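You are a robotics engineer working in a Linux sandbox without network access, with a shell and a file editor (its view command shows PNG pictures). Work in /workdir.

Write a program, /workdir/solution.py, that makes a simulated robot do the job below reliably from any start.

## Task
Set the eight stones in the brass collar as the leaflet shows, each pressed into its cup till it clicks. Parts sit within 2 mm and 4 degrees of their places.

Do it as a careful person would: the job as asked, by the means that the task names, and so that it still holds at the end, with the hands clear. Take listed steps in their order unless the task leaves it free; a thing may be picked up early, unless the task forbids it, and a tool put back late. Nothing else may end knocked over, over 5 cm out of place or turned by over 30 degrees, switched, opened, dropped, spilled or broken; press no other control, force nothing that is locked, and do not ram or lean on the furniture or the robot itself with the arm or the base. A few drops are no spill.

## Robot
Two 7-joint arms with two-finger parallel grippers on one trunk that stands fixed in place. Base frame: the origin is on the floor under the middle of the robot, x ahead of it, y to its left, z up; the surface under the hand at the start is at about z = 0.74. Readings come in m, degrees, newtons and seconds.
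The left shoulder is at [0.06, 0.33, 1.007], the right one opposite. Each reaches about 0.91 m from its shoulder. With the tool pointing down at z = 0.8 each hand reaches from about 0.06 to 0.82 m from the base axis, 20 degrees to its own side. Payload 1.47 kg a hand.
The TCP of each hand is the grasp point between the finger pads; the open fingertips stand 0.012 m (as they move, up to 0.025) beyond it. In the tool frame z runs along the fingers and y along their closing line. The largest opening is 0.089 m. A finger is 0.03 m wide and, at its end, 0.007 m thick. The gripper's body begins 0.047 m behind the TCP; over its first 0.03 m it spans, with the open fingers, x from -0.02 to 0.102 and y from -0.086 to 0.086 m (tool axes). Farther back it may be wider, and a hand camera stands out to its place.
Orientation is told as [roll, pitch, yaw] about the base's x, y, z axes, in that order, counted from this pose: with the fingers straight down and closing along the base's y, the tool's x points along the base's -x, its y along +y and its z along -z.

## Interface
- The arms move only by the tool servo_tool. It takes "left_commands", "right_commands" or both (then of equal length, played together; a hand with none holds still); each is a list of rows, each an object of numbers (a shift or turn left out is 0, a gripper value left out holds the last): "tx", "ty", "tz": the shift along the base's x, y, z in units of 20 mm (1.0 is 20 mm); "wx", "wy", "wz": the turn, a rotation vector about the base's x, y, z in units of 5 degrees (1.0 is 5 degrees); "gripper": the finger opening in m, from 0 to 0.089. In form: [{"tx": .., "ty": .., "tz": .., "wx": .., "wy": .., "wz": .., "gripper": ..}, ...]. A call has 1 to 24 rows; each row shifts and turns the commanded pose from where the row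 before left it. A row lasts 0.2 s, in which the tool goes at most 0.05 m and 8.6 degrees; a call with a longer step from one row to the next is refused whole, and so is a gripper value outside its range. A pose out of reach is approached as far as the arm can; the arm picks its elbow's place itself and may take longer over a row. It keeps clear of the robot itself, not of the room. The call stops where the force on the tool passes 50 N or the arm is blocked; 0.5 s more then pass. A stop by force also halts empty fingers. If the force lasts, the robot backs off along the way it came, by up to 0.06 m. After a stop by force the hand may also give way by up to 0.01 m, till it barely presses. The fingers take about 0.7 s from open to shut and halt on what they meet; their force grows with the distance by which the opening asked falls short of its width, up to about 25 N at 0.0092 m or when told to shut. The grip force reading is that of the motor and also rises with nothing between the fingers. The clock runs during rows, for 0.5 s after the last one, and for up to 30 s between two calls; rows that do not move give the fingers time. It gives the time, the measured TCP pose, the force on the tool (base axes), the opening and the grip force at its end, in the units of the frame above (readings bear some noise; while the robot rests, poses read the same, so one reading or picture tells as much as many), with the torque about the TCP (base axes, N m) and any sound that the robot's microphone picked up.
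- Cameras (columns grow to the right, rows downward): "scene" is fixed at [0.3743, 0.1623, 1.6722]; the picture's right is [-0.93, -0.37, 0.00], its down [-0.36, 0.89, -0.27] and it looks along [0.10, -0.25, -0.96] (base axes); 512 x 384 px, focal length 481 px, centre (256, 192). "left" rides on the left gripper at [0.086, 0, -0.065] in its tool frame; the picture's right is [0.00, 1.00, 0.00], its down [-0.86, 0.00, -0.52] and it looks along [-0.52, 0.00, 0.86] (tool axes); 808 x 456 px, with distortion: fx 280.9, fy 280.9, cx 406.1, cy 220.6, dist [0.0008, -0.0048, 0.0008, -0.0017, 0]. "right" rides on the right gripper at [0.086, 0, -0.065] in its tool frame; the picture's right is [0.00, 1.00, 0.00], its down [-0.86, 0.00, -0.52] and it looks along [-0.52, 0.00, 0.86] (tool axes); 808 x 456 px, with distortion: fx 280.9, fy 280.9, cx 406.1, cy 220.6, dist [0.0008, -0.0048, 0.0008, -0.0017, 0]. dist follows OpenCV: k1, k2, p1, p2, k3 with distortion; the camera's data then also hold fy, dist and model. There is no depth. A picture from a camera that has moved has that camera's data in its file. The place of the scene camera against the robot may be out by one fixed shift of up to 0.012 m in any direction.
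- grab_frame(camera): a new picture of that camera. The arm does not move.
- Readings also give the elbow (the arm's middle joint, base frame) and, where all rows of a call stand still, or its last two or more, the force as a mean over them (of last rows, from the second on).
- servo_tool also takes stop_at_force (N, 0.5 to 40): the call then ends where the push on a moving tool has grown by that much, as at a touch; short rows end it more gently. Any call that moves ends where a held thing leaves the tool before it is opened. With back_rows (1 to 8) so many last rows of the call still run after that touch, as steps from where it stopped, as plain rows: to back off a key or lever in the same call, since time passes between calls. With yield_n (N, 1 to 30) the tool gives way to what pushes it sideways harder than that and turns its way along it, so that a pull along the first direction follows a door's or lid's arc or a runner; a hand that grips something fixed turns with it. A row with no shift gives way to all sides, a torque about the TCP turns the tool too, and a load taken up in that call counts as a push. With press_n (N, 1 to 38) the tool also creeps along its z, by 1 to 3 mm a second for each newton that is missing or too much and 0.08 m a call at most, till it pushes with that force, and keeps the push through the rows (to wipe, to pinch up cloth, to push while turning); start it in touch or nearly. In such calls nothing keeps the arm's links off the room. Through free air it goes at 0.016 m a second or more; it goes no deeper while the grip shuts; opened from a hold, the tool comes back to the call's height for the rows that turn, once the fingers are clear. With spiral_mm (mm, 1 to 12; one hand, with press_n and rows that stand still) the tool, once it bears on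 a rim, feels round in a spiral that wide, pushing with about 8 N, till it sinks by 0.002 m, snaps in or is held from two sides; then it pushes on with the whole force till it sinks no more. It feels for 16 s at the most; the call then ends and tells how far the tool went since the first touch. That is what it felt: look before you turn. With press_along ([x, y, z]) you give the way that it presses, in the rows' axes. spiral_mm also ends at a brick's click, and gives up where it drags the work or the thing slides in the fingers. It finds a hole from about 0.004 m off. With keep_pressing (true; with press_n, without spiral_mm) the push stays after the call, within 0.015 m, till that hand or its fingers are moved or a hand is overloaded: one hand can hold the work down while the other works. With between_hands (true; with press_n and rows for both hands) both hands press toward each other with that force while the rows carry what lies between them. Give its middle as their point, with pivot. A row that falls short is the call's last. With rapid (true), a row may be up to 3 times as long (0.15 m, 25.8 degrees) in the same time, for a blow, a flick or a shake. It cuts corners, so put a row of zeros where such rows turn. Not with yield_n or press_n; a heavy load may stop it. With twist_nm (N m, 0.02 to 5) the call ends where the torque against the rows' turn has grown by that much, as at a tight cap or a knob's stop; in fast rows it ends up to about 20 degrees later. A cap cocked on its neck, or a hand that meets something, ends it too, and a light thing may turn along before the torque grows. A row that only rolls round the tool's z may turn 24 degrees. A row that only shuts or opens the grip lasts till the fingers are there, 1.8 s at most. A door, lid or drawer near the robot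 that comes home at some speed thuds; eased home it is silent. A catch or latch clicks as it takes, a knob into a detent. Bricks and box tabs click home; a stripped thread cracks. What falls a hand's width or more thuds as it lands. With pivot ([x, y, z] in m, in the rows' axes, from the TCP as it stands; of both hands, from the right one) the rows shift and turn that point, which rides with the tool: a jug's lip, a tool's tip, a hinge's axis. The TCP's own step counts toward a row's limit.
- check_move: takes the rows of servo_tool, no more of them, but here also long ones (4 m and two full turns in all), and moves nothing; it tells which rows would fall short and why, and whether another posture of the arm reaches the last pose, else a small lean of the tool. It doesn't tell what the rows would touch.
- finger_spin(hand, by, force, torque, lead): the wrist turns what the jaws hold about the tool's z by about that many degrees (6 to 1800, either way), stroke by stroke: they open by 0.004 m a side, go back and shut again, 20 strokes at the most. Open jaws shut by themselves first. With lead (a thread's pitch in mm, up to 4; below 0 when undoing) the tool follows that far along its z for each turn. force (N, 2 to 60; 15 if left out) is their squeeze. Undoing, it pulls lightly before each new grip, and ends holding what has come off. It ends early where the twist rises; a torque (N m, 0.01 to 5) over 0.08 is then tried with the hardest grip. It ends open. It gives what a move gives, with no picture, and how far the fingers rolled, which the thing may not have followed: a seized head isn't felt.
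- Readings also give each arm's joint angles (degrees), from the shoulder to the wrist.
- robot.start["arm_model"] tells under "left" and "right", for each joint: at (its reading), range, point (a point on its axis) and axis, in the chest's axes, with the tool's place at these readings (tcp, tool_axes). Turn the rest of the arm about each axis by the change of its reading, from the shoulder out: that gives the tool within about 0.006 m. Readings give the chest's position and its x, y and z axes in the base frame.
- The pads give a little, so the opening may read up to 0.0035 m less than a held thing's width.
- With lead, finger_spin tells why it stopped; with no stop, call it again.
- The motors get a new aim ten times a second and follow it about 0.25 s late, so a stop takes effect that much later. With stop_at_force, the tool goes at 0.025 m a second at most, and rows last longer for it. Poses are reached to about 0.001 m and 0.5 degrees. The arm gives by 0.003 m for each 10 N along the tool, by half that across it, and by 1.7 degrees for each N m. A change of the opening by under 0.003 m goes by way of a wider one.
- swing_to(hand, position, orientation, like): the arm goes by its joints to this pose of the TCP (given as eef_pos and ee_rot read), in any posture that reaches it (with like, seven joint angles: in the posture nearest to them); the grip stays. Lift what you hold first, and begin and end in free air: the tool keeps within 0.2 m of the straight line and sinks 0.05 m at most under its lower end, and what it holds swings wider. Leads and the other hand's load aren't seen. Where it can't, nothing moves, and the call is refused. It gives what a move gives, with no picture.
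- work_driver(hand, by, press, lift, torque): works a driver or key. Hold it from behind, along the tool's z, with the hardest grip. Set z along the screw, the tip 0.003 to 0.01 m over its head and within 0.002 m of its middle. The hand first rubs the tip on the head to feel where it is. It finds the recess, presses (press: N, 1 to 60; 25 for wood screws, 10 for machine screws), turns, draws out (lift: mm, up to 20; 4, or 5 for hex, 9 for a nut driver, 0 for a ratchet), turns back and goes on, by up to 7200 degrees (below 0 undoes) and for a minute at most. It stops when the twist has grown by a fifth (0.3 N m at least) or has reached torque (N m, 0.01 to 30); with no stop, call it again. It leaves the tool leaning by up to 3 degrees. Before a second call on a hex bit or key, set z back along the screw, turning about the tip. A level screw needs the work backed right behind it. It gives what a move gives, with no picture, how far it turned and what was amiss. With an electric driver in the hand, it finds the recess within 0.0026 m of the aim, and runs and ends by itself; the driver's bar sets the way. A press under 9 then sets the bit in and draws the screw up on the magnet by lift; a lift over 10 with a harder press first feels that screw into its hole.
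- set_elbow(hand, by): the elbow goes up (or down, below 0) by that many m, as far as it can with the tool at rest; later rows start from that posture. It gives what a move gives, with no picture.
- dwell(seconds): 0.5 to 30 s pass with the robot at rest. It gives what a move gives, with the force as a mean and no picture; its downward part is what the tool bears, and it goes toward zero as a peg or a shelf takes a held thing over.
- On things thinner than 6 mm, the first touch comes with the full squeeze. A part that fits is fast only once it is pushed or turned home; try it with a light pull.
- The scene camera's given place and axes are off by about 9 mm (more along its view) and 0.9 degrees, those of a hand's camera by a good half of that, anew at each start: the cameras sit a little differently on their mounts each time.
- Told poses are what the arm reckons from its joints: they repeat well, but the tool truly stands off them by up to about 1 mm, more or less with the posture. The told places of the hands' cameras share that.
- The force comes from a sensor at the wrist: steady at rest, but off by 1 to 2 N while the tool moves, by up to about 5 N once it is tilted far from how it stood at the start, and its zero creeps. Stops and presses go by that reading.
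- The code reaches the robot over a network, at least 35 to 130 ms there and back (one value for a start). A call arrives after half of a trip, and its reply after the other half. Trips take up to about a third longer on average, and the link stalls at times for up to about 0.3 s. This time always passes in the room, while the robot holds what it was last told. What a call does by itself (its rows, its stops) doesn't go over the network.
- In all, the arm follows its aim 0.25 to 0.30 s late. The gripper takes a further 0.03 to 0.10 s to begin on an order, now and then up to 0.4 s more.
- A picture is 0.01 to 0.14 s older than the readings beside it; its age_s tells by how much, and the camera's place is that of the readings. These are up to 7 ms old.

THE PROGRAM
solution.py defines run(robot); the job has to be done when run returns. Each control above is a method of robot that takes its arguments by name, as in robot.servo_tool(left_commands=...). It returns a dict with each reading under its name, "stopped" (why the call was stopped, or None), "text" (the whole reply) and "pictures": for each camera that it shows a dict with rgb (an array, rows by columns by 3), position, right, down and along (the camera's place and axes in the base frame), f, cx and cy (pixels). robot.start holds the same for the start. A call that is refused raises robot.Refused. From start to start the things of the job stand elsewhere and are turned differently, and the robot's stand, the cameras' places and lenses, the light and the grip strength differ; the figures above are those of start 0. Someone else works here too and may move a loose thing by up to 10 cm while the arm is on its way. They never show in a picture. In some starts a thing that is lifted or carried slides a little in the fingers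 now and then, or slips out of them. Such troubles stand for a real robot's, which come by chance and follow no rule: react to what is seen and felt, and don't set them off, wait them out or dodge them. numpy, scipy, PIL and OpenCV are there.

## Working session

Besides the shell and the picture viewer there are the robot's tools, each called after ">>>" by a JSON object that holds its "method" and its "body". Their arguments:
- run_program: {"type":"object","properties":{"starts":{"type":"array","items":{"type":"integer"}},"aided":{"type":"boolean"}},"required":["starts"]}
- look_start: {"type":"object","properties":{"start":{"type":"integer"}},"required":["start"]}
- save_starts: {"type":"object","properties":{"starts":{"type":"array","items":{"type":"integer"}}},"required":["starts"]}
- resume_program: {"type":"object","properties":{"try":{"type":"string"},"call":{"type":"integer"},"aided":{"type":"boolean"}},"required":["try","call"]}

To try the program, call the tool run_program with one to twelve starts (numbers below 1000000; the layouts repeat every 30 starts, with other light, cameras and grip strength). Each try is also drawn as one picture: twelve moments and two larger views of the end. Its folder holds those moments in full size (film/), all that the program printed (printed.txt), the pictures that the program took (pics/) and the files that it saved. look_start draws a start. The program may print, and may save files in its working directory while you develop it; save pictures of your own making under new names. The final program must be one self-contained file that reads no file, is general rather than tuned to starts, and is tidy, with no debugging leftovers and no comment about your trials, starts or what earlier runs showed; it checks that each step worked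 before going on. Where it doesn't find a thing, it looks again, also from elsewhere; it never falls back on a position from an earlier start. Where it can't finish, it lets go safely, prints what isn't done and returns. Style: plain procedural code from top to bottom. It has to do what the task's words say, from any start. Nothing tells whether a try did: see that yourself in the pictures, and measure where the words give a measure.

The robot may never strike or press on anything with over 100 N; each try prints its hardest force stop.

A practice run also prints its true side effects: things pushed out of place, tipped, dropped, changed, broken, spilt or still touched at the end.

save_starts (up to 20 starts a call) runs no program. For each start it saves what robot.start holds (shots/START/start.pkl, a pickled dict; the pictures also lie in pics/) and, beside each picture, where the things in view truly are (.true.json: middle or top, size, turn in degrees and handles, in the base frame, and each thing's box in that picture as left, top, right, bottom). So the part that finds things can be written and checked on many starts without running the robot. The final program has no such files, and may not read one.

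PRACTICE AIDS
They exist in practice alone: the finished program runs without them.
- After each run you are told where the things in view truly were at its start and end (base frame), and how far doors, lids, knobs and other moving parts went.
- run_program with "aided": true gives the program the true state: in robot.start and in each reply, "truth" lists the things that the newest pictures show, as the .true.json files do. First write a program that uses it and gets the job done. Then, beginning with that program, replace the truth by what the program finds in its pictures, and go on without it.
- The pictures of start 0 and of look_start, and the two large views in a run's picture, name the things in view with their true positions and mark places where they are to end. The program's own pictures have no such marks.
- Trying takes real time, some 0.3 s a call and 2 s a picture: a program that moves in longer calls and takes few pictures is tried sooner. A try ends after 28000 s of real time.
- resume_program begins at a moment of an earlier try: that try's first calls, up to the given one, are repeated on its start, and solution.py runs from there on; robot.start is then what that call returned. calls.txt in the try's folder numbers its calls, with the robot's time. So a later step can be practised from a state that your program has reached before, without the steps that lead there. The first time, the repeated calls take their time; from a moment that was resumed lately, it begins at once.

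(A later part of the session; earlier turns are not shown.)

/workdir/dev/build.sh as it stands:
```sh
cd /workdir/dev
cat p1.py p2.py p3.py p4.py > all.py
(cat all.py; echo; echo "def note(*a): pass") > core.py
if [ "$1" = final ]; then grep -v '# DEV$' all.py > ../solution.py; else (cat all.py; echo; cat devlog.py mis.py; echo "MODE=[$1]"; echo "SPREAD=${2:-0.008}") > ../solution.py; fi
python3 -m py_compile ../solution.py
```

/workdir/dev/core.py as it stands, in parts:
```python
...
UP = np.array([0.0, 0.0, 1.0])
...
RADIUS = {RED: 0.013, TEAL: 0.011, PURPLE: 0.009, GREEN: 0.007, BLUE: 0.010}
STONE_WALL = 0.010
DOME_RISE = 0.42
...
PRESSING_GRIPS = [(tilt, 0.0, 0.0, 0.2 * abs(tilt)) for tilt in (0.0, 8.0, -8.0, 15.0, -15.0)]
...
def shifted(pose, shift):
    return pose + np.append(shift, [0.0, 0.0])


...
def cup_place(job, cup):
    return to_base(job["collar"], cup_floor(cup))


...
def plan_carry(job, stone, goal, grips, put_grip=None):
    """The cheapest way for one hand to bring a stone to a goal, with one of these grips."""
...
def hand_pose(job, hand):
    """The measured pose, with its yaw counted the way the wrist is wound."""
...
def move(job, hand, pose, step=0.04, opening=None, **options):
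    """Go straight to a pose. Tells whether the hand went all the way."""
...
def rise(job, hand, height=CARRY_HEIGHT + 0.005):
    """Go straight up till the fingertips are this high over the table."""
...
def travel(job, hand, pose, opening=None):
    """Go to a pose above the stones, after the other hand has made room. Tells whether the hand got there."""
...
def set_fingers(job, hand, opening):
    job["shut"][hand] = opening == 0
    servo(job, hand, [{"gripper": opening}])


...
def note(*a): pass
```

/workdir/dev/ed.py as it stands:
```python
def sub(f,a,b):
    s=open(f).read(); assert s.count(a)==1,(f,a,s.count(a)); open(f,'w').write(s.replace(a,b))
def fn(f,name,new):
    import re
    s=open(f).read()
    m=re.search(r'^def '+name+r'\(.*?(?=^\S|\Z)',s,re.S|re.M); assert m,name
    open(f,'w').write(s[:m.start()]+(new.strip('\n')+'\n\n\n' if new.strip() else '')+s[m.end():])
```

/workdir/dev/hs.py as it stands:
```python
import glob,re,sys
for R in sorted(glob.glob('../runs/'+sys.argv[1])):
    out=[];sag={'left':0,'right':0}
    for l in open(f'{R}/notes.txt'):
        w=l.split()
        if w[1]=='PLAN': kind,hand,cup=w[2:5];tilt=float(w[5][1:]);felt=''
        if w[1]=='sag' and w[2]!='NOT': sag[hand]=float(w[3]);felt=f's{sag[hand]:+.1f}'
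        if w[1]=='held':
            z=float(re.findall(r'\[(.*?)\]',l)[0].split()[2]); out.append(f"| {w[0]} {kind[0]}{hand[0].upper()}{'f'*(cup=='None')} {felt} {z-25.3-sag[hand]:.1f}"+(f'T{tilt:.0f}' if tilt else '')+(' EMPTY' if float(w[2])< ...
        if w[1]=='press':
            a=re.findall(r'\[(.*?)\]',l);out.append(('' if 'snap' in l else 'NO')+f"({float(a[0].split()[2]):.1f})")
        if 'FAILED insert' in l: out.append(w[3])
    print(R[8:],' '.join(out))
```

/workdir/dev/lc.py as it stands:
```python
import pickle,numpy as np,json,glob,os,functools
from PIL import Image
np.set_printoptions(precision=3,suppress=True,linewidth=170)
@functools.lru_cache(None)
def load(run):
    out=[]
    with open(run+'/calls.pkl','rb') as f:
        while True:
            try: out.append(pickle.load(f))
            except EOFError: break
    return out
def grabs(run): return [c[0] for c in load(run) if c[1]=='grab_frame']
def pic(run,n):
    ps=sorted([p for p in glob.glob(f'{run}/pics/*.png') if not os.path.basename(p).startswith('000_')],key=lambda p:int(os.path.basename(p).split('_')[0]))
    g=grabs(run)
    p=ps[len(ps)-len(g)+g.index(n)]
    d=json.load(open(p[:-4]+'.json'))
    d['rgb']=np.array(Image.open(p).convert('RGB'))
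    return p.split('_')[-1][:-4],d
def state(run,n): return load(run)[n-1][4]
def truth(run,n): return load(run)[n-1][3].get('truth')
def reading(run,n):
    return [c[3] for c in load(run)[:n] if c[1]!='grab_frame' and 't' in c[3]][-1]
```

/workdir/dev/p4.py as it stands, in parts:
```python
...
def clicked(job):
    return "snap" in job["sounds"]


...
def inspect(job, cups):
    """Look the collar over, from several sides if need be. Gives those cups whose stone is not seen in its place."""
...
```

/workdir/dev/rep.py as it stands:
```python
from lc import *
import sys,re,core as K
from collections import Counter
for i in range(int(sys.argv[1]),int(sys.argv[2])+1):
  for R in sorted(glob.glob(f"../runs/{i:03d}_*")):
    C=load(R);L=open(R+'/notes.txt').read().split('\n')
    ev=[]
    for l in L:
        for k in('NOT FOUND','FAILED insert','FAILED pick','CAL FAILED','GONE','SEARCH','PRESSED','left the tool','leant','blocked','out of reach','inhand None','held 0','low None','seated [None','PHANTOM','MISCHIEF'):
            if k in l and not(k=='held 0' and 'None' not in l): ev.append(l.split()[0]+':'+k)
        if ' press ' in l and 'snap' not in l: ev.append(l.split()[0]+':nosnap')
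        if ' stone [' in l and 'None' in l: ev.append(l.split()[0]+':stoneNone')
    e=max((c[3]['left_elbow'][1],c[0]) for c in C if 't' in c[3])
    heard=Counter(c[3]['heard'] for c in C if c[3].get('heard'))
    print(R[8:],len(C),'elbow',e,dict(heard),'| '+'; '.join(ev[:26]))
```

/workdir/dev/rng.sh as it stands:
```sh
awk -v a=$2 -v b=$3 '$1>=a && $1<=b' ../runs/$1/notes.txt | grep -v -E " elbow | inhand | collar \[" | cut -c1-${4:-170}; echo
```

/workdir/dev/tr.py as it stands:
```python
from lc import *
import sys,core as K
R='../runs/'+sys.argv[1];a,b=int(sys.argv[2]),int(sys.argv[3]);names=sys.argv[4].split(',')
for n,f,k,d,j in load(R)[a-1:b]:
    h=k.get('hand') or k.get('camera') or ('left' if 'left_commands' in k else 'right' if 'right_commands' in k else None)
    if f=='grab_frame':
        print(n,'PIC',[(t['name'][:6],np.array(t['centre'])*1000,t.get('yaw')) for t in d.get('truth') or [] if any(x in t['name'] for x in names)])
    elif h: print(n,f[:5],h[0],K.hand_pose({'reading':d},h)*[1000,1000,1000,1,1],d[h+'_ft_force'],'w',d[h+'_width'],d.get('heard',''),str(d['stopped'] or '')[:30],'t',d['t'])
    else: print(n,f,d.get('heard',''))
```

View /workdir/runs/024_start84/film.png

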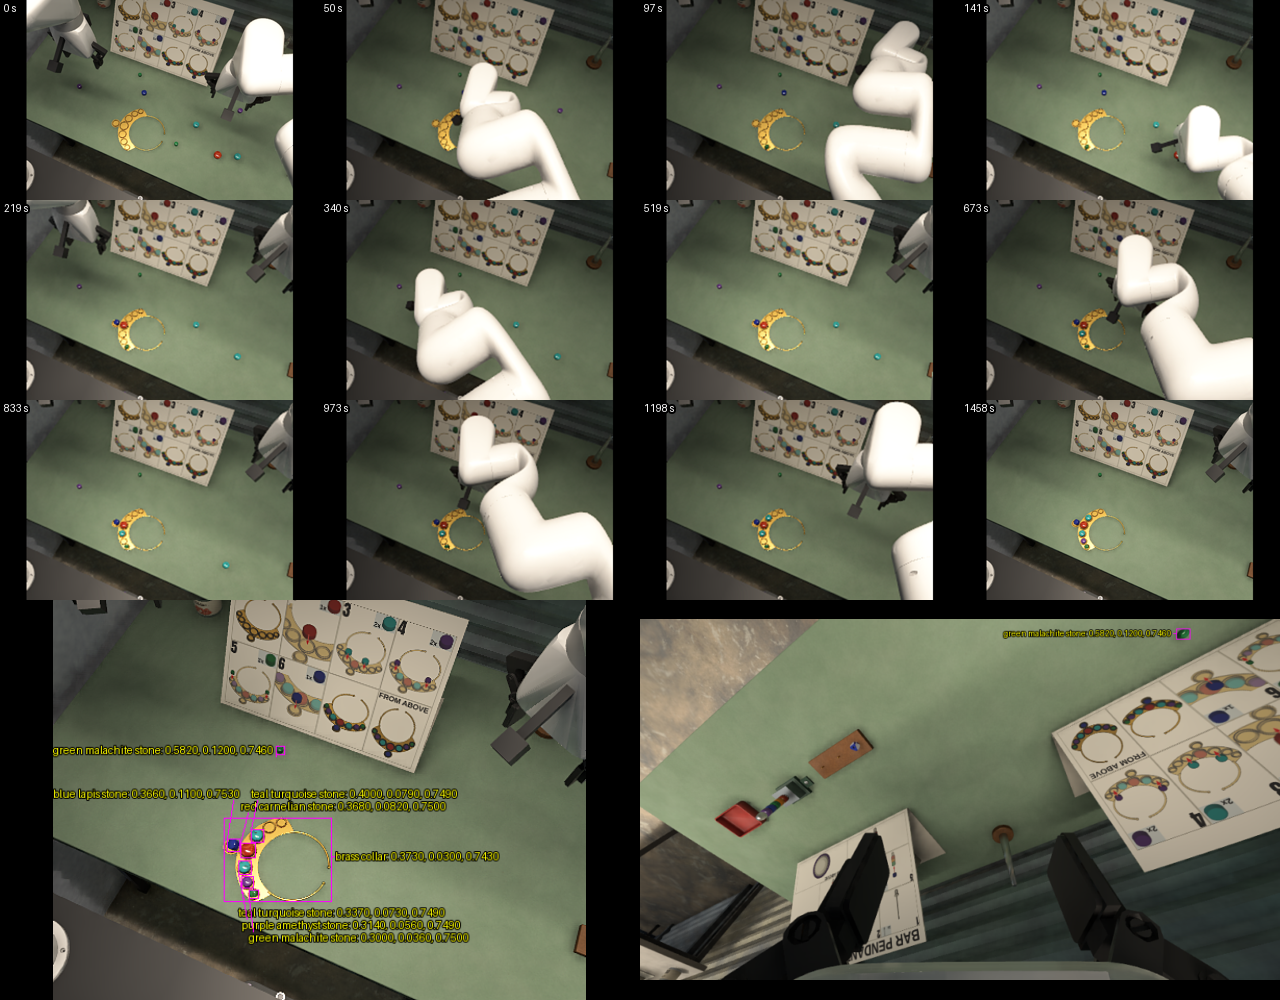

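```bash
cd /workdir/dev; sh rng.sh 024_start81 345 435 170 | grep -v -E " low " ; sh rng.sh 024_start75 640 700 150 | grep -v -E " low |changed by"; python3 tr.py 024_start81 402 415 x | grep -v -E "PIC|dwell"
```

```text
348 seated [[1 0.326 0.661 0.933]]
351 seated [[3 0.139 0.51 0.983]]
354    ! servo_tool [heard: snap stopped in row 15 (left hand): the force on the tool changed by as much as was asked; the commanded pose now lies on the row's line, as f
355 PRESSED FROM ABOVE snap
355 PLAN purple left 4 [0. 0. 0.005 0.] 0.532 [0.65 0.22 0.77 28.5 0.] [0.403 -0.082 0.772 21.8 0.]
366 lie [[[0. 0. 1.0] 0.269 -0.129 0.282] [[-0. -0. -1.0] 0.276 -2.8 0.56]] 0.933
366 PLAN purple left 4 [0. 0. 0.005 0.] 0.526 [0.65 0.22 0.77 28.4 0.] [0.403 -0.082 0.772 21.8 0.]
371    ! servo_tool [stopped in row 9 (left hand): the force on the tool changed by as much as was asked; the commanded pose now lies on the row's line, as far along as t
371 sag left -0.037 0. [0.1 0.1 0.7]
376 held 0.018 [0.484 -1.0 30.3] [-0.036 -1.0 0.] 0.435 0.783
390 press 0.003  [0.181 -0.19 -0.714] [-0.8 1.6 5.0]
391 press 0.006  [0.281 -0.19 -0.714] [-1.4 2.8 10.2]
392 press 0.009  [0.281 -0.19 -0.714] [-3.5 5.3 16.2]
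396 FAILED insert missed
403 seated [[4 0.219 0.806 0.892]]
406    ! servo_tool [heard: snap stopped in row 14 (left hand): the force on the tool changed by as much as was asked; the commanded pose now lies on the row's line, as f
407 PRESSED FROM ABOVE snap
410 seated [[5 0.509 0.756 0.917]]
413    ! servo_tool [stopped in row 13 (left hand): the force on the tool changed by as much as was asked; the commanded pose now lies on the row's line, as far along as 
414 PRESSED FROM ABOVE 
414 PLAN green left None [0. 0.011 0.007 2.5] 5.4 [0.468 0.04 0.772 68.4 0.] [0.488 0.108 0.772 43.3 0.]
424 lie [[[0. 0. 1.0] 0.686 2.6 0.686] [[0.978 0.208 0.] 0.604 1.9 0.604]] 0.906
427 seated [[5 0.074 0.716 0.9]]
430    ! servo_tool [stopped in row 13 (left hand): the force on the tool changed by as much as was asked; the commanded pose now lies on the row's line, as far along as 
431 PRESSED FROM ABOVE 
431 PLAN green left None [0. 0.011 0.005 1.5] 5.5 [0.463 0.042 0.772 101.5 0.] [0.488 0.108 0.77 43.3 0.]

642 lie [[[0. 0. 1.0] 0.166 -0.588 0.225] [[-0. -0. -1.0] 0.188 -2.5 0.44]] 0.942
642 PLAN green left 6 [0. -0.007 0.005 0.5] 0.844 [0.575 -0.044 0.77 33.6 0.] [0.577 0.139 0.772 118.3 0.]
647 sag left -0.297 0. [-0.6 -0.6 0.2]
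652 held 0.014 [-7.0 0.782 30.4] [-0.338 1.1 0.] 0.49 0.883
657 FAILED insert missed
661 PLAN green left 6 [0. -0.007 0.005 0.5] 0.832 [0.539 0.107 0.77 44.7 0.] [0.577 0.14 0.772 118.3 0.]
671 lie [[[0. 0. 1.0] 0.425 1.8 0.603] [[-0. -0. -1.0] 0.424 -0.259 0.45]] 0.986
671 PLAN green left None [18.0 -0.007 0.002 0.] 3.1 [0.534 0.101 0.77 38.6 18.0] [0.47 -0.007 0.766 51.8 -62.0]
684 held 0.014 [-3.4 0.309 33.0] [0.346 0.001 -0.112] 0.602 0.8
694 collar NOT FOUND
694 PLAN green left 6 [0. -0.007 0.005 0.5] 0.849 [0.454 -0.024 0.77 27.8 0.] [0.577 0.14 0.772 118.3 0.]

404 servo l [403.7 -81.5 795.4  21.5   0.1] [0.4, 0.4, 0.5] w 0.0876   t 494.9
405 servo l [403.5 -81.9 796.   21.7   0.1] [0.4, 0.2, 0.5] w 0.0   t 496.7
406 servo l [404.3 -82.  779.9  21.7  -0. ] [-0.3, 0.5, 1.3] w 0.0 snap stopped in row 14 (left hand): t 500.1
407 servo l [403.8 -81.6 798.1  21.7   0.1] [0.5, 0.0, 0.3] w 0.0   t 501.1
408 servo l [435.6   -20.1   829.6     5.199   0.2  ] [-0.1, 0.0, 0.3] w 0.0881   t 504.6
411 servo l [465.4  30.2 795.  101.5  -0. ] [0.0, -0.1, 0.4] w 0.0881   t 509.4
412 servo l [465.7  30.6 795.  101.5  -0. ] [0.0, 0.0, 0.3] w 0.0   t 510.7
413 servo l [465.7  29.8 781.8 101.5  -0. ] [0.1, 0.2, 1.1] w 0.0  stopped in row 13 (left hand): t 513.9
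414 servo l [465.5  29.8 798.4 101.5  -0. ] [0.3, -0.2, 0.2] w 0.0   t 514.9
415 servo l [553.1   6.9 812.3  68.3  -0.1] [0.5, -0.1, 0.4] w 0.03   t 516.4
```

```bash
cd /workdir/dev; cat > e3.py <<'EOF'
from ed import *
fn('p4.py','press_from_above','''
def press_from_above(job, stone, cup):
    """Push on a stone that stands loose in its cup with the shut fingertips. Tells whether it has clicked."""
    if inspect(job, [cup]):
        return False
    top = cup_place(job, cup) + (STONE_WALL + DOME_RISE * RADIUS[stone["kind"]]) * UP
    plan = plan_carry(job, stone, top, PRESSING_GRIPS)
    if np.isfinite(plan["price"]) and travel(job, plan["hand"], shifted(plan["put"], 0.015 * UP)):
        hand = plan["hand"]
        set_fingers(job, hand, 0.0)
        touched = not move(job, hand, shifted(plan["put"], -0.012 * UP), 0.0015, stop_at_force=5)
        if touched and not clicked(job):
            move(job, hand, shifted(hand_pose(job, hand), -0.003 * UP), 0.0015)
        rise(job, hand)
    note('PRESSED FROM ABOVE', job['sounds'])  # DEV
    return clicked(job)
''')
EOF
python3 e3.py; sh build.sh
```

```text
(no output)
```

>>> {"method": "run_program", "body": {"starts": [75,81,86,87,88,89,90,91,92,93,94,99]}}

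```text
start 75: the program ran to its end; ended at 524 s after 422 calls; force stops 0; side effects: none; picture: runs/025_start75/film.png
truly, at the start (base frame, m): brass collar middle [0.506, 0.116, 0.743], turned -167.0 degrees; red carnelian stone middle [0.554, -0.088, 0.748], turned 68.0 degrees; teal turquoise stone middle [0.64, 0.225, 0.747], turned 171.0 degrees; teal turquoise stone middle [0.689, -0.012, 0.747], turned -42.0 degrees; purple amethyst stone middle [0.459, -0.158, 0.747], turned 66.0 degrees; purple amethyst stone middle [0.549, 0.308, 0.747], turned 18.0 degrees; green malachite stone middle [0.678, 0.048, 0.746], turned 26.0 degrees; green malachite stone middle [0.721, -0.144, 0.746], turned -83.0 degrees; blue lapis stone middle [0.681, 0.283, 0.747], turned 15.0 degrees; leaflet middle [0.841, 0.143, 0.873], turned -91.0 degrees
truly, at the end (base frame, m): brass collar middle [0.506, 0.116, 0.743], turned -167.0 degrees; red carnelian stone middle [0.494, 0.166, 0.75], turned 85.0 degrees; teal turquoise stone middle [0.465, 0.153, 0.749], turned 146.0 degrees; teal turquoise stone middle [0.526, 0.168, 0.749], turned -15.0 degrees; purple amethyst stone middle [0.553, 0.159, 0.749], turned -159.0 degrees; purple amethyst stone middle [0.444, 0.133, 0.749], turned -4.0 degrees; green malachite stone middle [0.433, 0.112, 0.749], turned 29.0 degrees; green malachite stone middle [0.572, 0.146, 0.749], turned 41.0 degrees; blue lapis stone middle [0.486, 0.197, 0.749], turned 77.0 degrees; chipped bead middle [0.55, -0.42, 0.758], turned -90.0 degrees; bead board middle [0.55, -0.47, 0.75], turned -90.0 degrees
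All eight stones have clicked into their cups.

start 81: the program ran to its end; ended at 429 s after 366 calls; force stops 0; side effects: none; picture: runs/025_start81/film.png
truly, at the start (base frame, m): brass collar middle [0.412, -0.017, 0.743], turned 54.0 degrees; red carnelian stone middle [0.586, -0.161, 0.748], turned 144.0 degrees; teal turquoise stone middle [0.627, 0.138, 0.747], turned -58.0 degrees; teal turquoise stone middle [0.392, -0.259, 0.747], turned -91.0 degrees; purple amethyst stone middle [0.348, -0.181, 0.747], turned -64.0 degrees; purple amethyst stone middle [0.65, 0.221, 0.747], turned -20.0 degrees; green malachite stone middle [0.62, 0.291, 0.746], turned 64.0 degrees; green malachite stone middle [0.596, -0.209, 0.746], turned 87.0 degrees; blue lapis stone middle [0.361, 0.165, 0.747], turned 40.0 degrees; chipped bead middle [0.5, -0.52, 0.758], turned -90.0 degrees
truly, at the end (base frame, m): brass collar middle [0.412, -0.018, 0.743], turned 53.0 degrees; red carnelian stone middle [0.453, -0.048, 0.75], turned 156.0 degrees; teal turquoise stone middle [0.429, -0.07, 0.749], turned -65.0 degrees; teal turquoise stone middle [0.467, -0.02, 0.749], turned -137.0 degrees; purple amethyst stone middle [0.47, 0.009, 0.749], turned -115.0 degrees; purple amethyst stone middle [0.403, -0.081, 0.749], turned -23.0 degrees; green malachite stone middle [0.379, -0.083, 0.749], turned 15.0 degrees; green malachite stone middle [0.465, 0.032, 0.749], turned 90.0 degrees; blue lapis stone middle [0.479, -0.068, 0.749], turned 132.0 degrees
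All eight stones have clicked into their cups.

start 86: the program ran to its end; ended at 455 s after 382 calls; force stops 0; side effects: none; picture: runs/025_start86/film.png
truly, at the start (base frame, m): brass collar middle [0.562, 0.107, 0.743], turned -97.0 degrees; red carnelian stone middle [0.655, -0.074, 0.748], turned -15.0 degrees; teal turquoise stone middle [0.43, 0.351, 0.747], turned 122.0 degrees; teal turquoise stone middle [0.497, -0.089, 0.747], turned 17.0 degrees; purple amethyst stone middle [0.453, -0.254, 0.747], turned 22.0 degrees; purple amethyst stone middle [0.64, 0.391, 0.747], turned 100.0 degrees; green malachite stone middle [0.524, 0.238, 0.746], turned -168.0 degrees; green malachite stone middle [0.422, -0.022, 0.746], turned -75.0 degrees; blue lapis stone middle [0.589, 0.341, 0.747], turned 26.0 degrees
truly, at the end (base frame, m): brass collar middle [0.562, 0.108, 0.743], turned -97.0 degrees; red carnelian stone middle [0.511, 0.114, 0.75], turned 3.0 degrees; teal turquoise stone middle [0.52, 0.144, 0.749], turned 110.0 degrees; teal turquoise stone middle [0.513, 0.082, 0.749], turned -17.0 degrees; purple amethyst stone middle [0.525, 0.056, 0.749], turned 17.0 degrees; purple amethyst stone middle [0.537, 0.167, 0.749], turned 78.0 degrees; green malachite stone middle [0.557, 0.18, 0.749], turned -174.0 degrees; green malachite stone middle [0.541, 0.038, 0.749], turned 7.0 degrees; blue lapis stone middle [0.479, 0.117, 0.749], turned -45.0 degrees; chipped bead middle [0.55, -0.47, 0.758], turned -90.0 degrees
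All eight stones have clicked into their cups.

start 87: the program ran to its end; ended at 441 s after 364 calls; force stops 0; side effects: none; picture: runs/025_start87/film.png
truly, at the start (base frame, m): brass collar middle [0.6, -0.095, 0.743], turned -141.0 degrees; red carnelian stone middle [0.569, -0.273, 0.748], turned 116.0 degrees; teal turquoise stone middle [0.541, 0.337, 0.747], turned -139.0 degrees; teal turquoise stone middle [0.426, -0.071, 0.747], turned -166.0 degrees; purple amethyst stone middle [0.417, -0.158, 0.747], turned -165.0 degrees; purple amethyst stone middle [0.41, 0.106, 0.747], turned -81.0 degrees; green malachite stone middle [0.462, 0.291, 0.746], turned -179.0 degrees; green malachite stone middle [0.417, -0.245, 0.746], turned -38.0 degrees; blue lapis stone middle [0.526, 0.278, 0.747], turned -77.0 degrees; leaflet middle [0.859, -0.002, 0.873], turned -85.0 degrees
truly, at the end (base frame, m): brass collar middle [0.602, -0.094, 0.743], turned -141.0 degrees; red carnelian stone middle [0.57, -0.054, 0.75], turned 135.0 degrees; teal turquoise stone middle [0.598, -0.038, 0.749], turned -174.0 degrees; teal turquoise stone middle [0.549, -0.078, 0.749], turned 107.0 degrees; purple amethyst stone middle [0.539, -0.105, 0.749], turned 132.0 degrees; purple amethyst stone middle [0.626, -0.034, 0.749], turned -109.0 degrees; green malachite stone middle [0.65, -0.038, 0.749], turned 133.0 degrees; green malachite stone middle [0.538, -0.129, 0.749], turned -47.0 degrees; blue lapis stone middle [0.549, -0.029, 0.749], turned -20.0 degrees
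All eight stones have clicked into their cups.

start 88: the program ran to its end; ended at 456 s after 389 calls; force stops 0; side effects: none; picture: runs/025_start88/film.png
truly, at the start (base frame, m): brass collar middle [0.554, 0.059, 0.743], turned 151.0 degrees; red carnelian stone middle [0.538, -0.155, 0.748], turned 41.0 degrees; teal turquoise stone middle [0.654, 0.295, 0.747], turned -29.0 degrees; teal turquoise stone middle [0.488, -0.198, 0.747], turned -59.0 degrees; purple amethyst stone middle [0.601, -0.203, 0.747], turned -150.0 degrees; purple amethyst stone middle [0.523, 0.285, 0.747], turned 45.0 degrees; green malachite stone middle [0.621, 0.238, 0.746], turned -56.0 degrees; green malachite stone middle [0.363, 0.021, 0.746], turned -12.0 degrees; blue lapis stone middle [0.502, 0.228, 0.747], turned 81.0 degrees; leaflet middle [0.822, 0.03, 0.873], turned -89.0 degrees; chipped bead middle [0.5, -0.47, 0.758], turned -90.0 degrees
truly, at the end (base frame, m): brass collar middle [0.555, 0.06, 0.743], turned 151.0 degrees; red carnelian stone middle [0.579, 0.105, 0.75], turned 58.0 degrees; teal turquoise stone middle [0.549, 0.115, 0.749], turned 17.0 degrees; teal turquoise stone middle [0.604, 0.085, 0.749], turned -27.0 degrees; purple amethyst stone middle [0.52, 0.114, 0.749], turned -93.0 degrees; purple amethyst stone middle [0.619, 0.06, 0.749], turned 97.0 degrees; green malachite stone middle [0.498, 0.105, 0.749], turned -37.0 degrees; green malachite stone middle [0.624, 0.037, 0.749], turned -44.0 degrees; blue lapis stone middle [0.595, 0.133, 0.749], turned 85.0 degrees; chipped bead middle [0.5, -0.47, 0.758], turned -90.0 degrees
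All eight stones have clicked into their cups.

start 89: the program ran to its end; ended at 513 s after 455 calls; force stops 0; side effects: none; picture: runs/025_start89/film.png
truly, at the start (base frame, m): brass collar middle [0.385, 0.03, 0.743], turned -100.0 degrees; red carnelian stone middle [0.624, -0.206, 0.748], turned -151.0 degrees; teal turquoise stone middle [0.521, 0.193, 0.747], turned -170.0 degrees; teal turquoise stone middle [0.383, -0.123, 0.747], turned -89.0 degrees; purple amethyst stone middle [0.422, -0.204, 0.747], turned 89.0 degrees; purple amethyst stone middle [0.46, 0.215, 0.747], turned -54.0 degrees; green malachite stone middle [0.42, 0.275, 0.746], turned 176.0 degrees; green malachite stone middle [0.602, -0.069, 0.746], turned 86.0 degrees; blue lapis stone middle [0.339, 0.206, 0.747], turned 124.0 degrees
truly, at the end (base frame, m): brass collar middle [0.385, 0.032, 0.743], turned -100.0 degrees; red carnelian stone middle [0.334, 0.041, 0.75], turned -143.0 degrees; teal turquoise stone middle [0.346, 0.071, 0.749], turned -166.0 degrees; teal turquoise stone middle [0.335, 0.009, 0.749], turned -131.0 degrees; purple amethyst stone middle [0.345, -0.017, 0.749], turned 75.0 degrees; purple amethyst stone middle [0.364, 0.093, 0.749], turned -58.0 degrees; green malachite stone middle [0.385, 0.105, 0.749], turned 150.0 degrees; green malachite stone middle [0.36, -0.036, 0.749], turned 98.0 degrees; blue lapis stone middle [0.303, 0.047, 0.749], turned 122.0 degrees; chipped bead middle [0.45, -0.47, 0.758], turned -90.0 degrees
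All eight stones have clicked into their cups.

start 90: the program ran to its end; ended at 453 s after 392 calls; force stops 0; side effects: none; picture: runs/025_start90/film.png
truly, at the start (base frame, m): brass collar middle [0.459, -0.058, 0.743], turned 140.0 degrees; red carnelian stone middle [0.656, -0.179, 0.748], turned -137.0 degrees; teal turquoise stone middle [0.639, -0.01, 0.747], turned -60.0 degrees; teal turquoise stone middle [0.479, -0.248, 0.747], turned 101.0 degrees; purple amethyst stone middle [0.424, -0.216, 0.747], turned -45.0 degrees; purple amethyst stone middle [0.58, 0.259, 0.747], turned -20.0 degrees; green malachite stone middle [0.595, 0.163, 0.746], turned -41.0 degrees; green malachite stone middle [0.352, 0.154, 0.746], turned -17.0 degrees; blue lapis stone middle [0.664, 0.063, 0.747], turned -114.0 degrees; chipped bead middle [0.5, -0.52, 0.758], turned -90.0 degrees; leaflet middle [0.826, -0.058, 0.873], turned -98.0 degrees; bead board middle [0.5, -0.57, 0.75], turned -90.0 degrees; ring mandrel middle [0.9, -0.35, 0.826], turned -90.0 degrees
truly, at the end (base frame, m): brass collar middle [0.46, -0.058, 0.743], turned 140.0 degrees; red carnelian stone middle [0.493, -0.018, 0.75], turned -145.0 degrees; teal turquoise stone middle [0.465, -0.003, 0.749], turned -50.0 degrees; teal turquoise stone middle [0.514, -0.043, 0.749], turned 107.0 degrees; purple amethyst stone middle [0.523, -0.07, 0.749], turned -60.0 degrees; purple amethyst stone middle [0.437, 0.002, 0.749], turned -89.0 degrees; green malachite stone middle [0.523, -0.094, 0.749], turned -27.0 degrees; green malachite stone middle [0.414, -0.002, 0.749], turned -30.0 degrees; blue lapis stone middle [0.514, 0.006, 0.749], turned -103.0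 degrees
All eight stones have clicked into their cups.

start 91: the program ran to its end; ended at 587 s after 450 calls; force stops 0; side effects: none; picture: runs/025_start91/film.png
truly, at the start (base frame, m): brass collar middle [0.618, 0.08, 0.743], turned 87.0 degrees; red carnelian stone middle [0.731, -0.061, 0.748], turned 89.0 degrees; teal turquoise stone middle [0.78, 0.223, 0.747], turned 3.0 degrees; teal turquoise stone middle [0.527, -0.106, 0.747], turned 24.0 degrees; purple amethyst stone middle [0.731, -0.291, 0.747], turned -18.0 degrees; purple amethyst stone middle [0.538, 0.239, 0.747], turned -13.0 degrees; green malachite stone middle [0.463, 0.11, 0.746], turned -167.0 degrees; green malachite stone middle [0.532, -0.151, 0.746], turned 154.0 degrees; blue lapis stone middle [0.647, 0.239, 0.747], turned -115.0 degrees
truly, at the end (base frame, m): brass collar middle [0.62, 0.08, 0.743], turned 86.0 degrees; red carnelian stone middle [0.671, 0.076, 0.75], turned 74.0 degrees; teal turquoise stone middle [0.668, 0.108, 0.749], turned -83.0 degrees; teal turquoise stone middle [0.663, 0.045, 0.749], turned 26.0 degrees; purple amethyst stone middle [0.655, 0.133, 0.749], turned 92.0 degrees; purple amethyst stone middle [0.647, 0.022, 0.749], turned -15.0 degrees; green malachite stone middle [0.628, 0.007, 0.749], turned -169.0 degrees; green malachite stone middle [0.638, 0.15, 0.749], turned 51.0 degrees; blue lapis stone middle [0.703, 0.074, 0.749], turned -170.0 degrees
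All eight stones have clicked into their cups.

start 92: the program ran to its end; ended at 525 s after 402 calls; force stops 0; side effects: none; picture: runs/025_start92/film.png
truly, at the start (base frame, m): brass collar middle [0.585, -0.03, 0.743], turned 175.0 degrees; red carnelian stone middle [0.422, -0.054, 0.748], turned 120.0 degrees; teal turquoise stone middle [0.577, 0.276, 0.747], turned -96.0 degrees; teal turquoise stone middle [0.416, 0.015, 0.747], turned -109.0 degrees; purple amethyst stone middle [0.73, -0.151, 0.747], turned 135.0 degrees; purple amethyst stone middle [0.551, 0.234, 0.747], turned 133.0 degrees; green malachite stone middle [0.478, 0.256, 0.746], turned -88.0 degrees; green malachite stone middle [0.528, -0.235, 0.746], turned -159.0 degrees; blue lapis stone middle [0.405, 0.132, 0.747], turned -55.0 degrees; leaflet middle [0.82, 0.105, 0.873], turned -98.0 degrees
truly, at the end (base frame, m): brass collar middle [0.586, -0.03, 0.743], turned 175.0 degrees; red carnelian stone middle [0.591, 0.022, 0.75], turned 119.0 degrees; teal turquoise stone middle [0.559, 0.019, 0.749], turned -143.0 degrees; teal turquoise stone middle [0.622, 0.013, 0.749], turned -110.0 degrees; purple amethyst stone middle [0.645, -0.004, 0.749], turned 17.0 degrees; purple amethyst stone middle [0.533, 0.006, 0.749], turned 100.0 degrees; green malachite stone middle [0.659, -0.024, 0.749], turned -28.0 degrees; green malachite stone middle [0.516, -0.01, 0.749], turned 149.0 degrees; blue lapis stone middle [0.594, 0.053, 0.749], turned -20.0 degrees
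All eight stones have clicked into their cups.

start 93: the program ran to its end; ended at 429 s after 366 calls; force stops 0; side effects: none; picture: runs/025_start93/film.png
truly, at the start (base frame, m): brass collar middle [0.443, -0.069, 0.743], turned -151.0 degrees; red carnelian stone middle [0.331, -0.4, 0.748], turned 39.0 degrees; teal turquoise stone middle [0.695, 0.294, 0.747], turned 34.0 degrees; teal turquoise stone middle [0.528, -0.256, 0.747], turned 165.0 degrees; purple amethyst stone middle [0.603, -0.118, 0.747], turned -79.0 degrees; purple amethyst stone middle [0.463, 0.119, 0.747], turned -19.0 degrees; green malachite stone middle [0.607, -0.05, 0.746], turned 66.0 degrees; green malachite stone middle [0.511, -0.31, 0.746], turned -99.0 degrees; blue lapis stone middle [0.321, 0.096, 0.747], turned -69.0 degrees
truly, at the end (base frame, m): brass collar middle [0.443, -0.069, 0.743], turned -151.0 degrees; red carnelian stone middle [0.418, -0.024, 0.75], turned 91.0 degrees; teal turquoise stone middle [0.449, -0.014, 0.749], turned -4.0 degrees; teal turquoise stone middle [0.394, -0.044, 0.749], turned 95.0 degrees; purple amethyst stone middle [0.477, -0.015, 0.749], turned -64.0 degrees; purple amethyst stone middle [0.379, -0.069, 0.749], turned -2.0 degrees; green malachite stone middle [0.374, -0.092, 0.749], turned 84.0 degrees; green malachite stone middle [0.5, -0.023, 0.749], turned -67.0 degrees; blue lapis stone middle [0.403, 0.004, 0.749], turned 14.0 degrees
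All eight stones have clicked into their cups.

start 94: the program ran to its end; ended at 604 s after 494 calls; force stops 0; side effects: none; picture: runs/025_start94/film.png
truly, at the start (base frame, m): brass collar middle [0.407, 0.092, 0.743], turned -97.0 degrees; red carnelian stone middle [0.599, -0.172, 0.748], turned -109.0 degrees; teal turquoise stone middle [0.46, -0.12, 0.747], turned -99.0 degrees; teal turquoise stone middle [0.548, -0.093, 0.747], turned -133.0 degrees; purple amethyst stone middle [0.445, -0.175, 0.747], turned -74.0 degrees; purple amethyst stone middle [0.622, 0.082, 0.747], turned -155.0 degrees; green malachite stone middle [0.579, 0.183, 0.746], turned -90.0 degrees; green malachite stone middle [0.34, -0.051, 0.746], turned -178.0 degrees; blue lapis stone middle [0.618, -0.003, 0.747], turned 148.0 degrees; leaflet middle [0.771, -0.045, 0.873], turned -96.0 degrees; chipped bead middle [0.45, -0.57, 0.758], turned -90.0 degrees
truly, at the end (base frame, m): brass collar middle [0.408, 0.093, 0.743], turned -97.0 degrees; red carnelian stone middle [0.356, 0.1, 0.75], turned -103.0 degrees; teal turquoise stone middle [0.358, 0.068, 0.749], turned -150.0 degrees; teal turquoise stone middle [0.366, 0.13, 0.749], turned -178.0 degrees; purple amethyst stone middle [0.37, 0.042, 0.749], turned -89.0 degrees; purple amethyst stone middle [0.384, 0.153, 0.749], turned -119.0 degrees; green malachite stone middle [0.404, 0.166, 0.749], turned -98.0 degrees; green malachite stone middle [0.386, 0.024, 0.749], turned -86.0 degrees; blue lapis stone middle [0.325, 0.104, 0.749], turned 138.0 degrees
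All eight stones have clicked into their cups.

start 99: the program ran to its end; ended at 483 s after 389 calls; force stops 0; side effects: none; picture: runs/025_start99/film.png
truly, at the start (base frame, m): brass collar middle [0.62, 0.006, 0.743], turned -8.0 degrees; red carnelian stone middle [0.603, -0.167, 0.748], turned -112.0 degrees; teal turquoise stone middle [0.74, 0.399, 0.747], turned -4.0 degrees; teal turquoise stone middle [0.762, 0.029, 0.747], turned 2.0 degrees; purple amethyst stone middle [0.461, 0.054, 0.747], turned 159.0 degrees; purple amethyst stone middle [0.692, 0.268, 0.747], turned -176.0 degrees; green malachite stone middle [0.615, 0.311, 0.746], turned 170.0 degrees; green malachite stone middle [0.491, -0.159, 0.746], turned 67.0 degrees; blue lapis stone middle [0.515, 0.146, 0.747], turned -3.0 degrees
truly, at the end (base frame, m): brass collar middle [0.62, 0.009, 0.743], turned -7.0 degrees; red carnelian stone middle [0.614, -0.043, 0.75], turned -104.0 degrees; teal turquoise stone middle [0.583, -0.033, 0.749], turned 73.0 degrees; teal turquoise stone middle [0.646, -0.041, 0.749], turned 50.0 degrees; purple amethyst stone middle [0.561, -0.015, 0.749], turned 151.0 degrees; purple amethyst stone middle [0.672, -0.029, 0.749], turned 126.0 degrees; green malachite stone middle [0.547, 0.005, 0.749], turned -162.0 degrees; green malachite stone middle [0.69, -0.013, 0.749], turned 3.0 degrees; blue lapis stone middle [0.61, -0.074, 0.749], turned 22.0 degrees; chipped bead middle [0.6, -0.47, 0.758], turned -90.0 degrees
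All eight stones have clicked into their cups.
```

```bash
cd /workdir/dev; python3 rep.py 25 25 | cut -c1-330; python3 hs.py '025_*' | tr '|' '\n' | grep -E "NO|missed|jammed|EMPTY"
```

```text
025_start75 422 elbow (0.393, 8) {'snap': 8} | 
025_start81 366 elbow (0.355, 198) {'snap': 8} | 
025_start86 382 elbow (0.3739, 130) {'snap': 8} | 121:GONE; 122:SEARCH
025_start87 364 elbow (0.39, 8) {'snap': 8} | 
025_start88 389 elbow (0.37, 1) {'snap': 8} | 98:left the tool; 98:FAILED insert
025_start89 455 elbow (0.4489, 7) {'snap': 8} | 58:left the tool; 58:FAILED insert; 85:left the tool; 85:FAILED insert
025_start90 392 elbow (0.3589, 249) {'snap': 8} | 343:left the tool; 343:FAILED insert
025_start91 450 elbow (0.371, 8) {'snap': 8} | 
025_start92 402 elbow (0.4072, 1) {'snap': 8} | 
025_start93 366 elbow (0.3821, 187) {'snap': 8} | 280:GONE
025_start94 494 elbow (0.4169, 10) {'snap': 8} | 91:FAILED pick; 96:NOT FOUND; 120:left the tool; 120:FAILED insert; 369:left the tool; 369:FAILED insert; 373:NOT FOUND
025_start99 389 elbow (0.4012, 8) {'snap': 8} | 
 96 tR s-0.1 4.9 missed 
 55 rR s-0.5 4.7 missed 
 82 rR s-0.3 4.9 missed 
 340 bL s+0.1 5.1 missed 
 117 tR s+0.1 4.8 missed 
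 367 gL s+1.2 5.0 missed 
```

View /workdir/runs/025_start94/film.png

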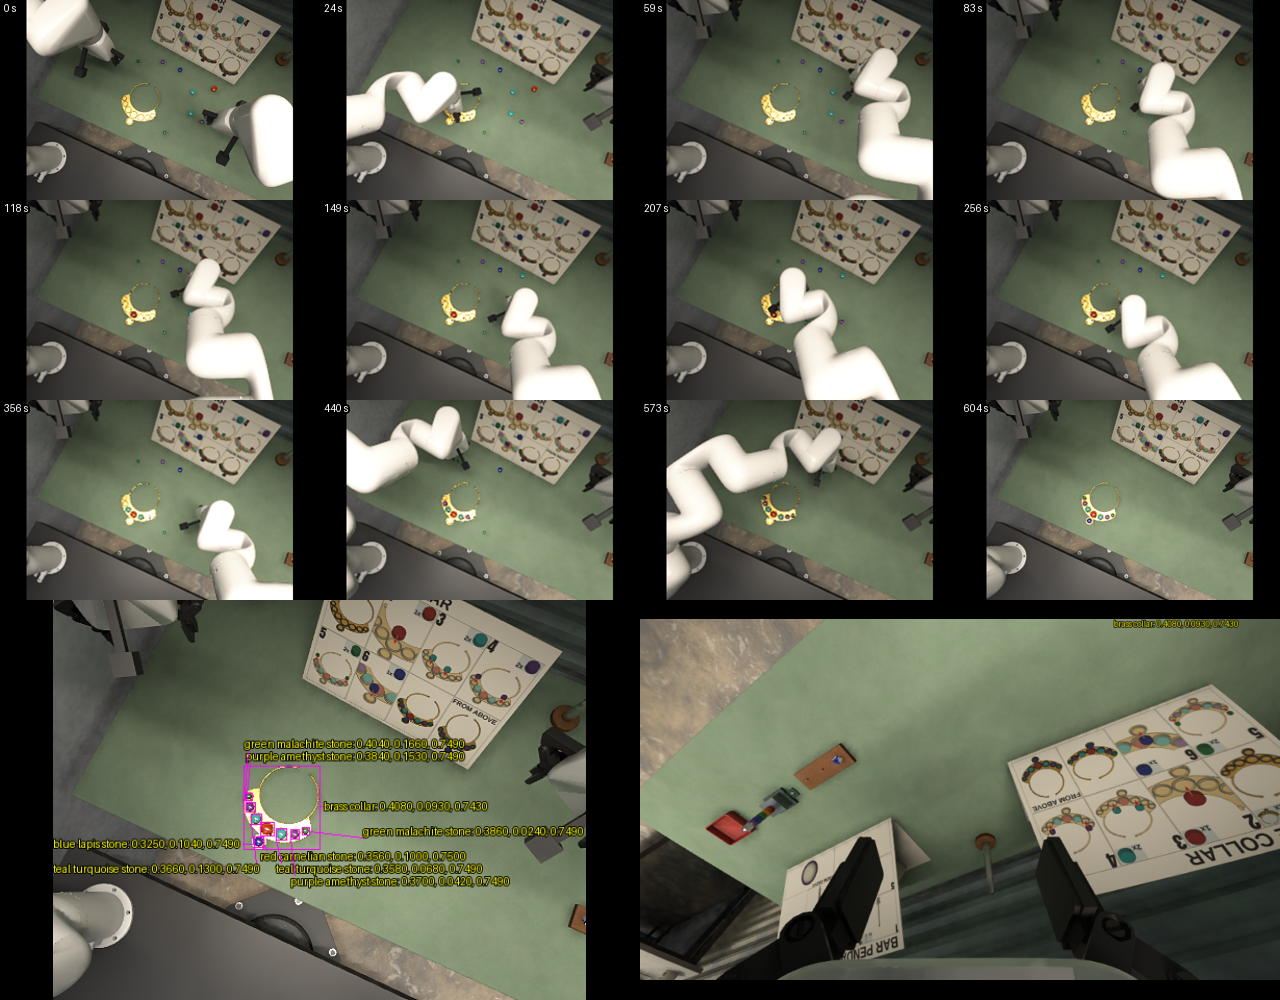

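```bash
cd /workdir/dev; python3 tr.py 025_start89 52 59 x | grep -v -E "PIC|dwell"; python3 tr.py 025_start89 80 86 x | grep -v -E "PIC|dwell"; sh rng.sh 025_start94 76 100 150; python3 hs.py '025_start94' 
```

```text
52 servo r [ 623.9 -204.2  769.4  -26.5    0.1] [-0.2, 0.3, 0.6] w 0.0299   t 69.8
53 servo r [ 623.9 -204.2  769.5  -26.5    0.1] [-0.3, 0.2, 0.5] w 0.026   t 70.8
56 servo r [ 623.2 -204.5  798.5  -26.5    0.1] [-0.2, 0.5, 0.2] w 0.026   t 73.2
57 servo r [ 526.6 -123.1  799.3  -23.8    0.1] [-0.6, 0.1, 0.2] w 0.026   t 75.2
58 servo r [429.9 -41.5 800.  -21.2   0.1] [-0.4, 0.6, 0.6] w 0.0  stopped in row 7 (right hand): t 77.4
59 servo r [430.  -41.5 799.9 -21.2   0.1] [-0.1, 0.5, 0.6] w 0.0884   t 79.2
80 servo r [480.  -80.2 769.9 -38.3  -0. ] [0.0, 0.3, 0.3] w 0.026   t 102.5
83 servo r [480.4 -80.4 798.8 -38.3  -0. ] [0.0, 0.4, 0.1] w 0.026   t 104.9
84 servo r [406.7 -20.6 798.7 -28.5   0.1] [0.1, 0.7, -0.1] w 0.026   t 106.5
85 servo r [332.3    39.2   799.9   -18.299   0.3  ] [0.1, 0.5, 0.5] w 0.0  stopped in row 5 (right hand): t 108.4
86 servo r [332.3    39.3   799.9   -18.299   0.3  ] [0.2, 0.5, 0.3] w 0.0876   t 109.8
76 seated [[0 0.556 0.51 0.958]]
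76 PLAN teal right 1 [0. 0. 0.005 0.] 0.274 [0.548 -0.092 0.77 -46.0 0.] [0.358 0.067 0.772 -78.9 0.]
87 lie [[[0. 0. 1.0] 0.243 -0.488 -0.009] [[-0. -0. -1.0] 0.287 -3.8 0.67]] 0.942
87 PLAN teal right 1 [0. 0. 0.005 0.] 0.274 [0.548 -0.093 0.77 -46.1 0.] [0.358 0.067 0.772 -78.9 0.]
91 low [-3.7 -3.9 0.] 0.98 0.
91 FAILED pick
96 collar NOT FOUND
96 PLAN teal right 1 [0. 0. 0.005 0.] 0.276 [0.459 -0.121 0.77 -44.3 0.] [0.358 0.067 0.772 -78.9 0.]

025_start94 | 58 rR s-0.1 5.1 (0.6) | 117 tR s+0.1 4.8 missed | 146 tRf  8.2T18 | 176 tRf s-0.2 7.1 | 207 tR s-0.1 4.8 (0.8) | 248 tR s+0.2 4.9 (0.4) | 287 pR s+0.1 5.0 (-0.4) | 331 pL s+0.9 5.0 (0.0) | 367 gL s+1.2 5.0 missed | 394 gL s+1.0 5.1 (0.1) | 431 gL s+0.8 5.0 (0.1) | 469 bL s+1.2 5.1 (-0.0)
```

```bash
cd /workdir/dev; sh build.sh final; cd ..; wc solution.py; grep -n -i -E "DEV|note\(|start [0-9]|trial|earlier run|open\(" solution.py; awk 'length>120{print FILENAME": "FNR": "length}' solution.py; python3 -m pyflakes solution.py 2>&1 | head; python3 - <<'EOF'
import re,ast
s=open('solution.py').read();t=ast.parse(s)
names=[n.name for n in t.body if isinstance(n,ast.FunctionDef)]+[x.id for n in t.body if isinstance(n,ast.Assign) for tg in n.targets for x in ast.walk(tg) if isinstance(x,ast.Name)]
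print('unused',[n for n in names if len(re.findall(r'\b'+n+r'\b',s))<2])
for f in ast.walk(t):
    if isinstance(f,ast.FunctionDef):
        st={x.id for x in ast.walk(f) if isinstance(x,ast.Name) and isinstance(x.ctx,ast.Store)}|{a.arg for a in f.args.args}
        ld={x.id for x in ast.walk(f) if isinstance(x,ast.Name) and isinstance(x.ctx,ast.Load)}
        if st-ld-{'_'}: print(f.name,st-ld)
L=s.split('\n')
for i,l in enumerate(L):
    if (l.startswith('def ') and not L[i-2].startswith('# ---') or l.startswith('# ---')) and (L[i-1] or L[i-2] or not L[i-3]): print('blank',i+1,l)
EOF
```

```text
 1288  7772 62097 solution.py
215:    trials = tints[::max(1, len(tints) // 200)]
216:    near = np.linalg.norm(tints - trials[:, None], axis=2) < 0.05
217:    greenish = np.where(2 * trials[:, 0] + trials[:, 1] < -0.15, 1.0, 0.2)
solution.py: 258: 121
solution.py: 361: 123
solution.py: 484: 122
solution.py: 559: 121
solution.py: 806: 121
solution.py: 879: 122
solution.py: 1002: 122
python3.13: No module named pyflakes
unused ['run']
```

```bash
cd /workdir/dev; python3 - <<'EOF'
import glob,re,numpy as np
out=[]
for R in sorted(glob.glob('../runs/0[12][0-9]_*')):
    try: L=open(R+'/notes.txt').read()
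    except: continue
    P=np.array([[float(x) for x in m.split()] for m in re.findall(r'^\d+ collar \[(.*?)\]',L,re.M)])
    if len(P): out.append((round(float(np.linalg.norm(P[:,:2]-P[0,:2],axis=1).max()),1),R[8:]))
print(len(out),sorted(out)[-5:])
EOF
for n in 258 361 484 559 806 879 1002; do sed -n "${n}p" ../solution.py; done
```

```text
74 [(4.5, '021_start62'), (4.9, '011_start2'), (5.3, '011_start9'), (6.0, '020_start45'), (9.0, '018_start45')]
    peaks = (score * (allowed & (score >= np.roll(score, 1, axis=1)) & (score >= np.roll(score, -1, axis=1))))[:, 16:-16]
    return max((fit for fit in fits if fit is not None and fit["edges"] >= 50), key=lambda fit: fit["edges"], default=None)
            labels = np.array([labels_at(view, project(view, shifts[:, None] + turned(points, angle))) for view in views])
             + 40 * np.maximum(0, 0.045 - clearance) + np.interp(twist, (20, 40, 70, 200, 335), (0.4, 0.1, 0, 0.3, 1.1)))
    margins = [min(leaflet_clearance(job, path).min() - 0.03, 0) + min(WRIST_REACH[1] - wrist_reach(hand, path).max(), 0)
        around = stone["foot"] + 0.007 * UP + np.vstack([r * heading(np.arange(0.0, 360.0, 30.0)) for r in (0.003, 0.01)])
        if pose is not None and np.isfinite(pose_prices(job, hand, pose[None])[0]) and travel(job, hand, pose, WIDE_OPEN):
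```

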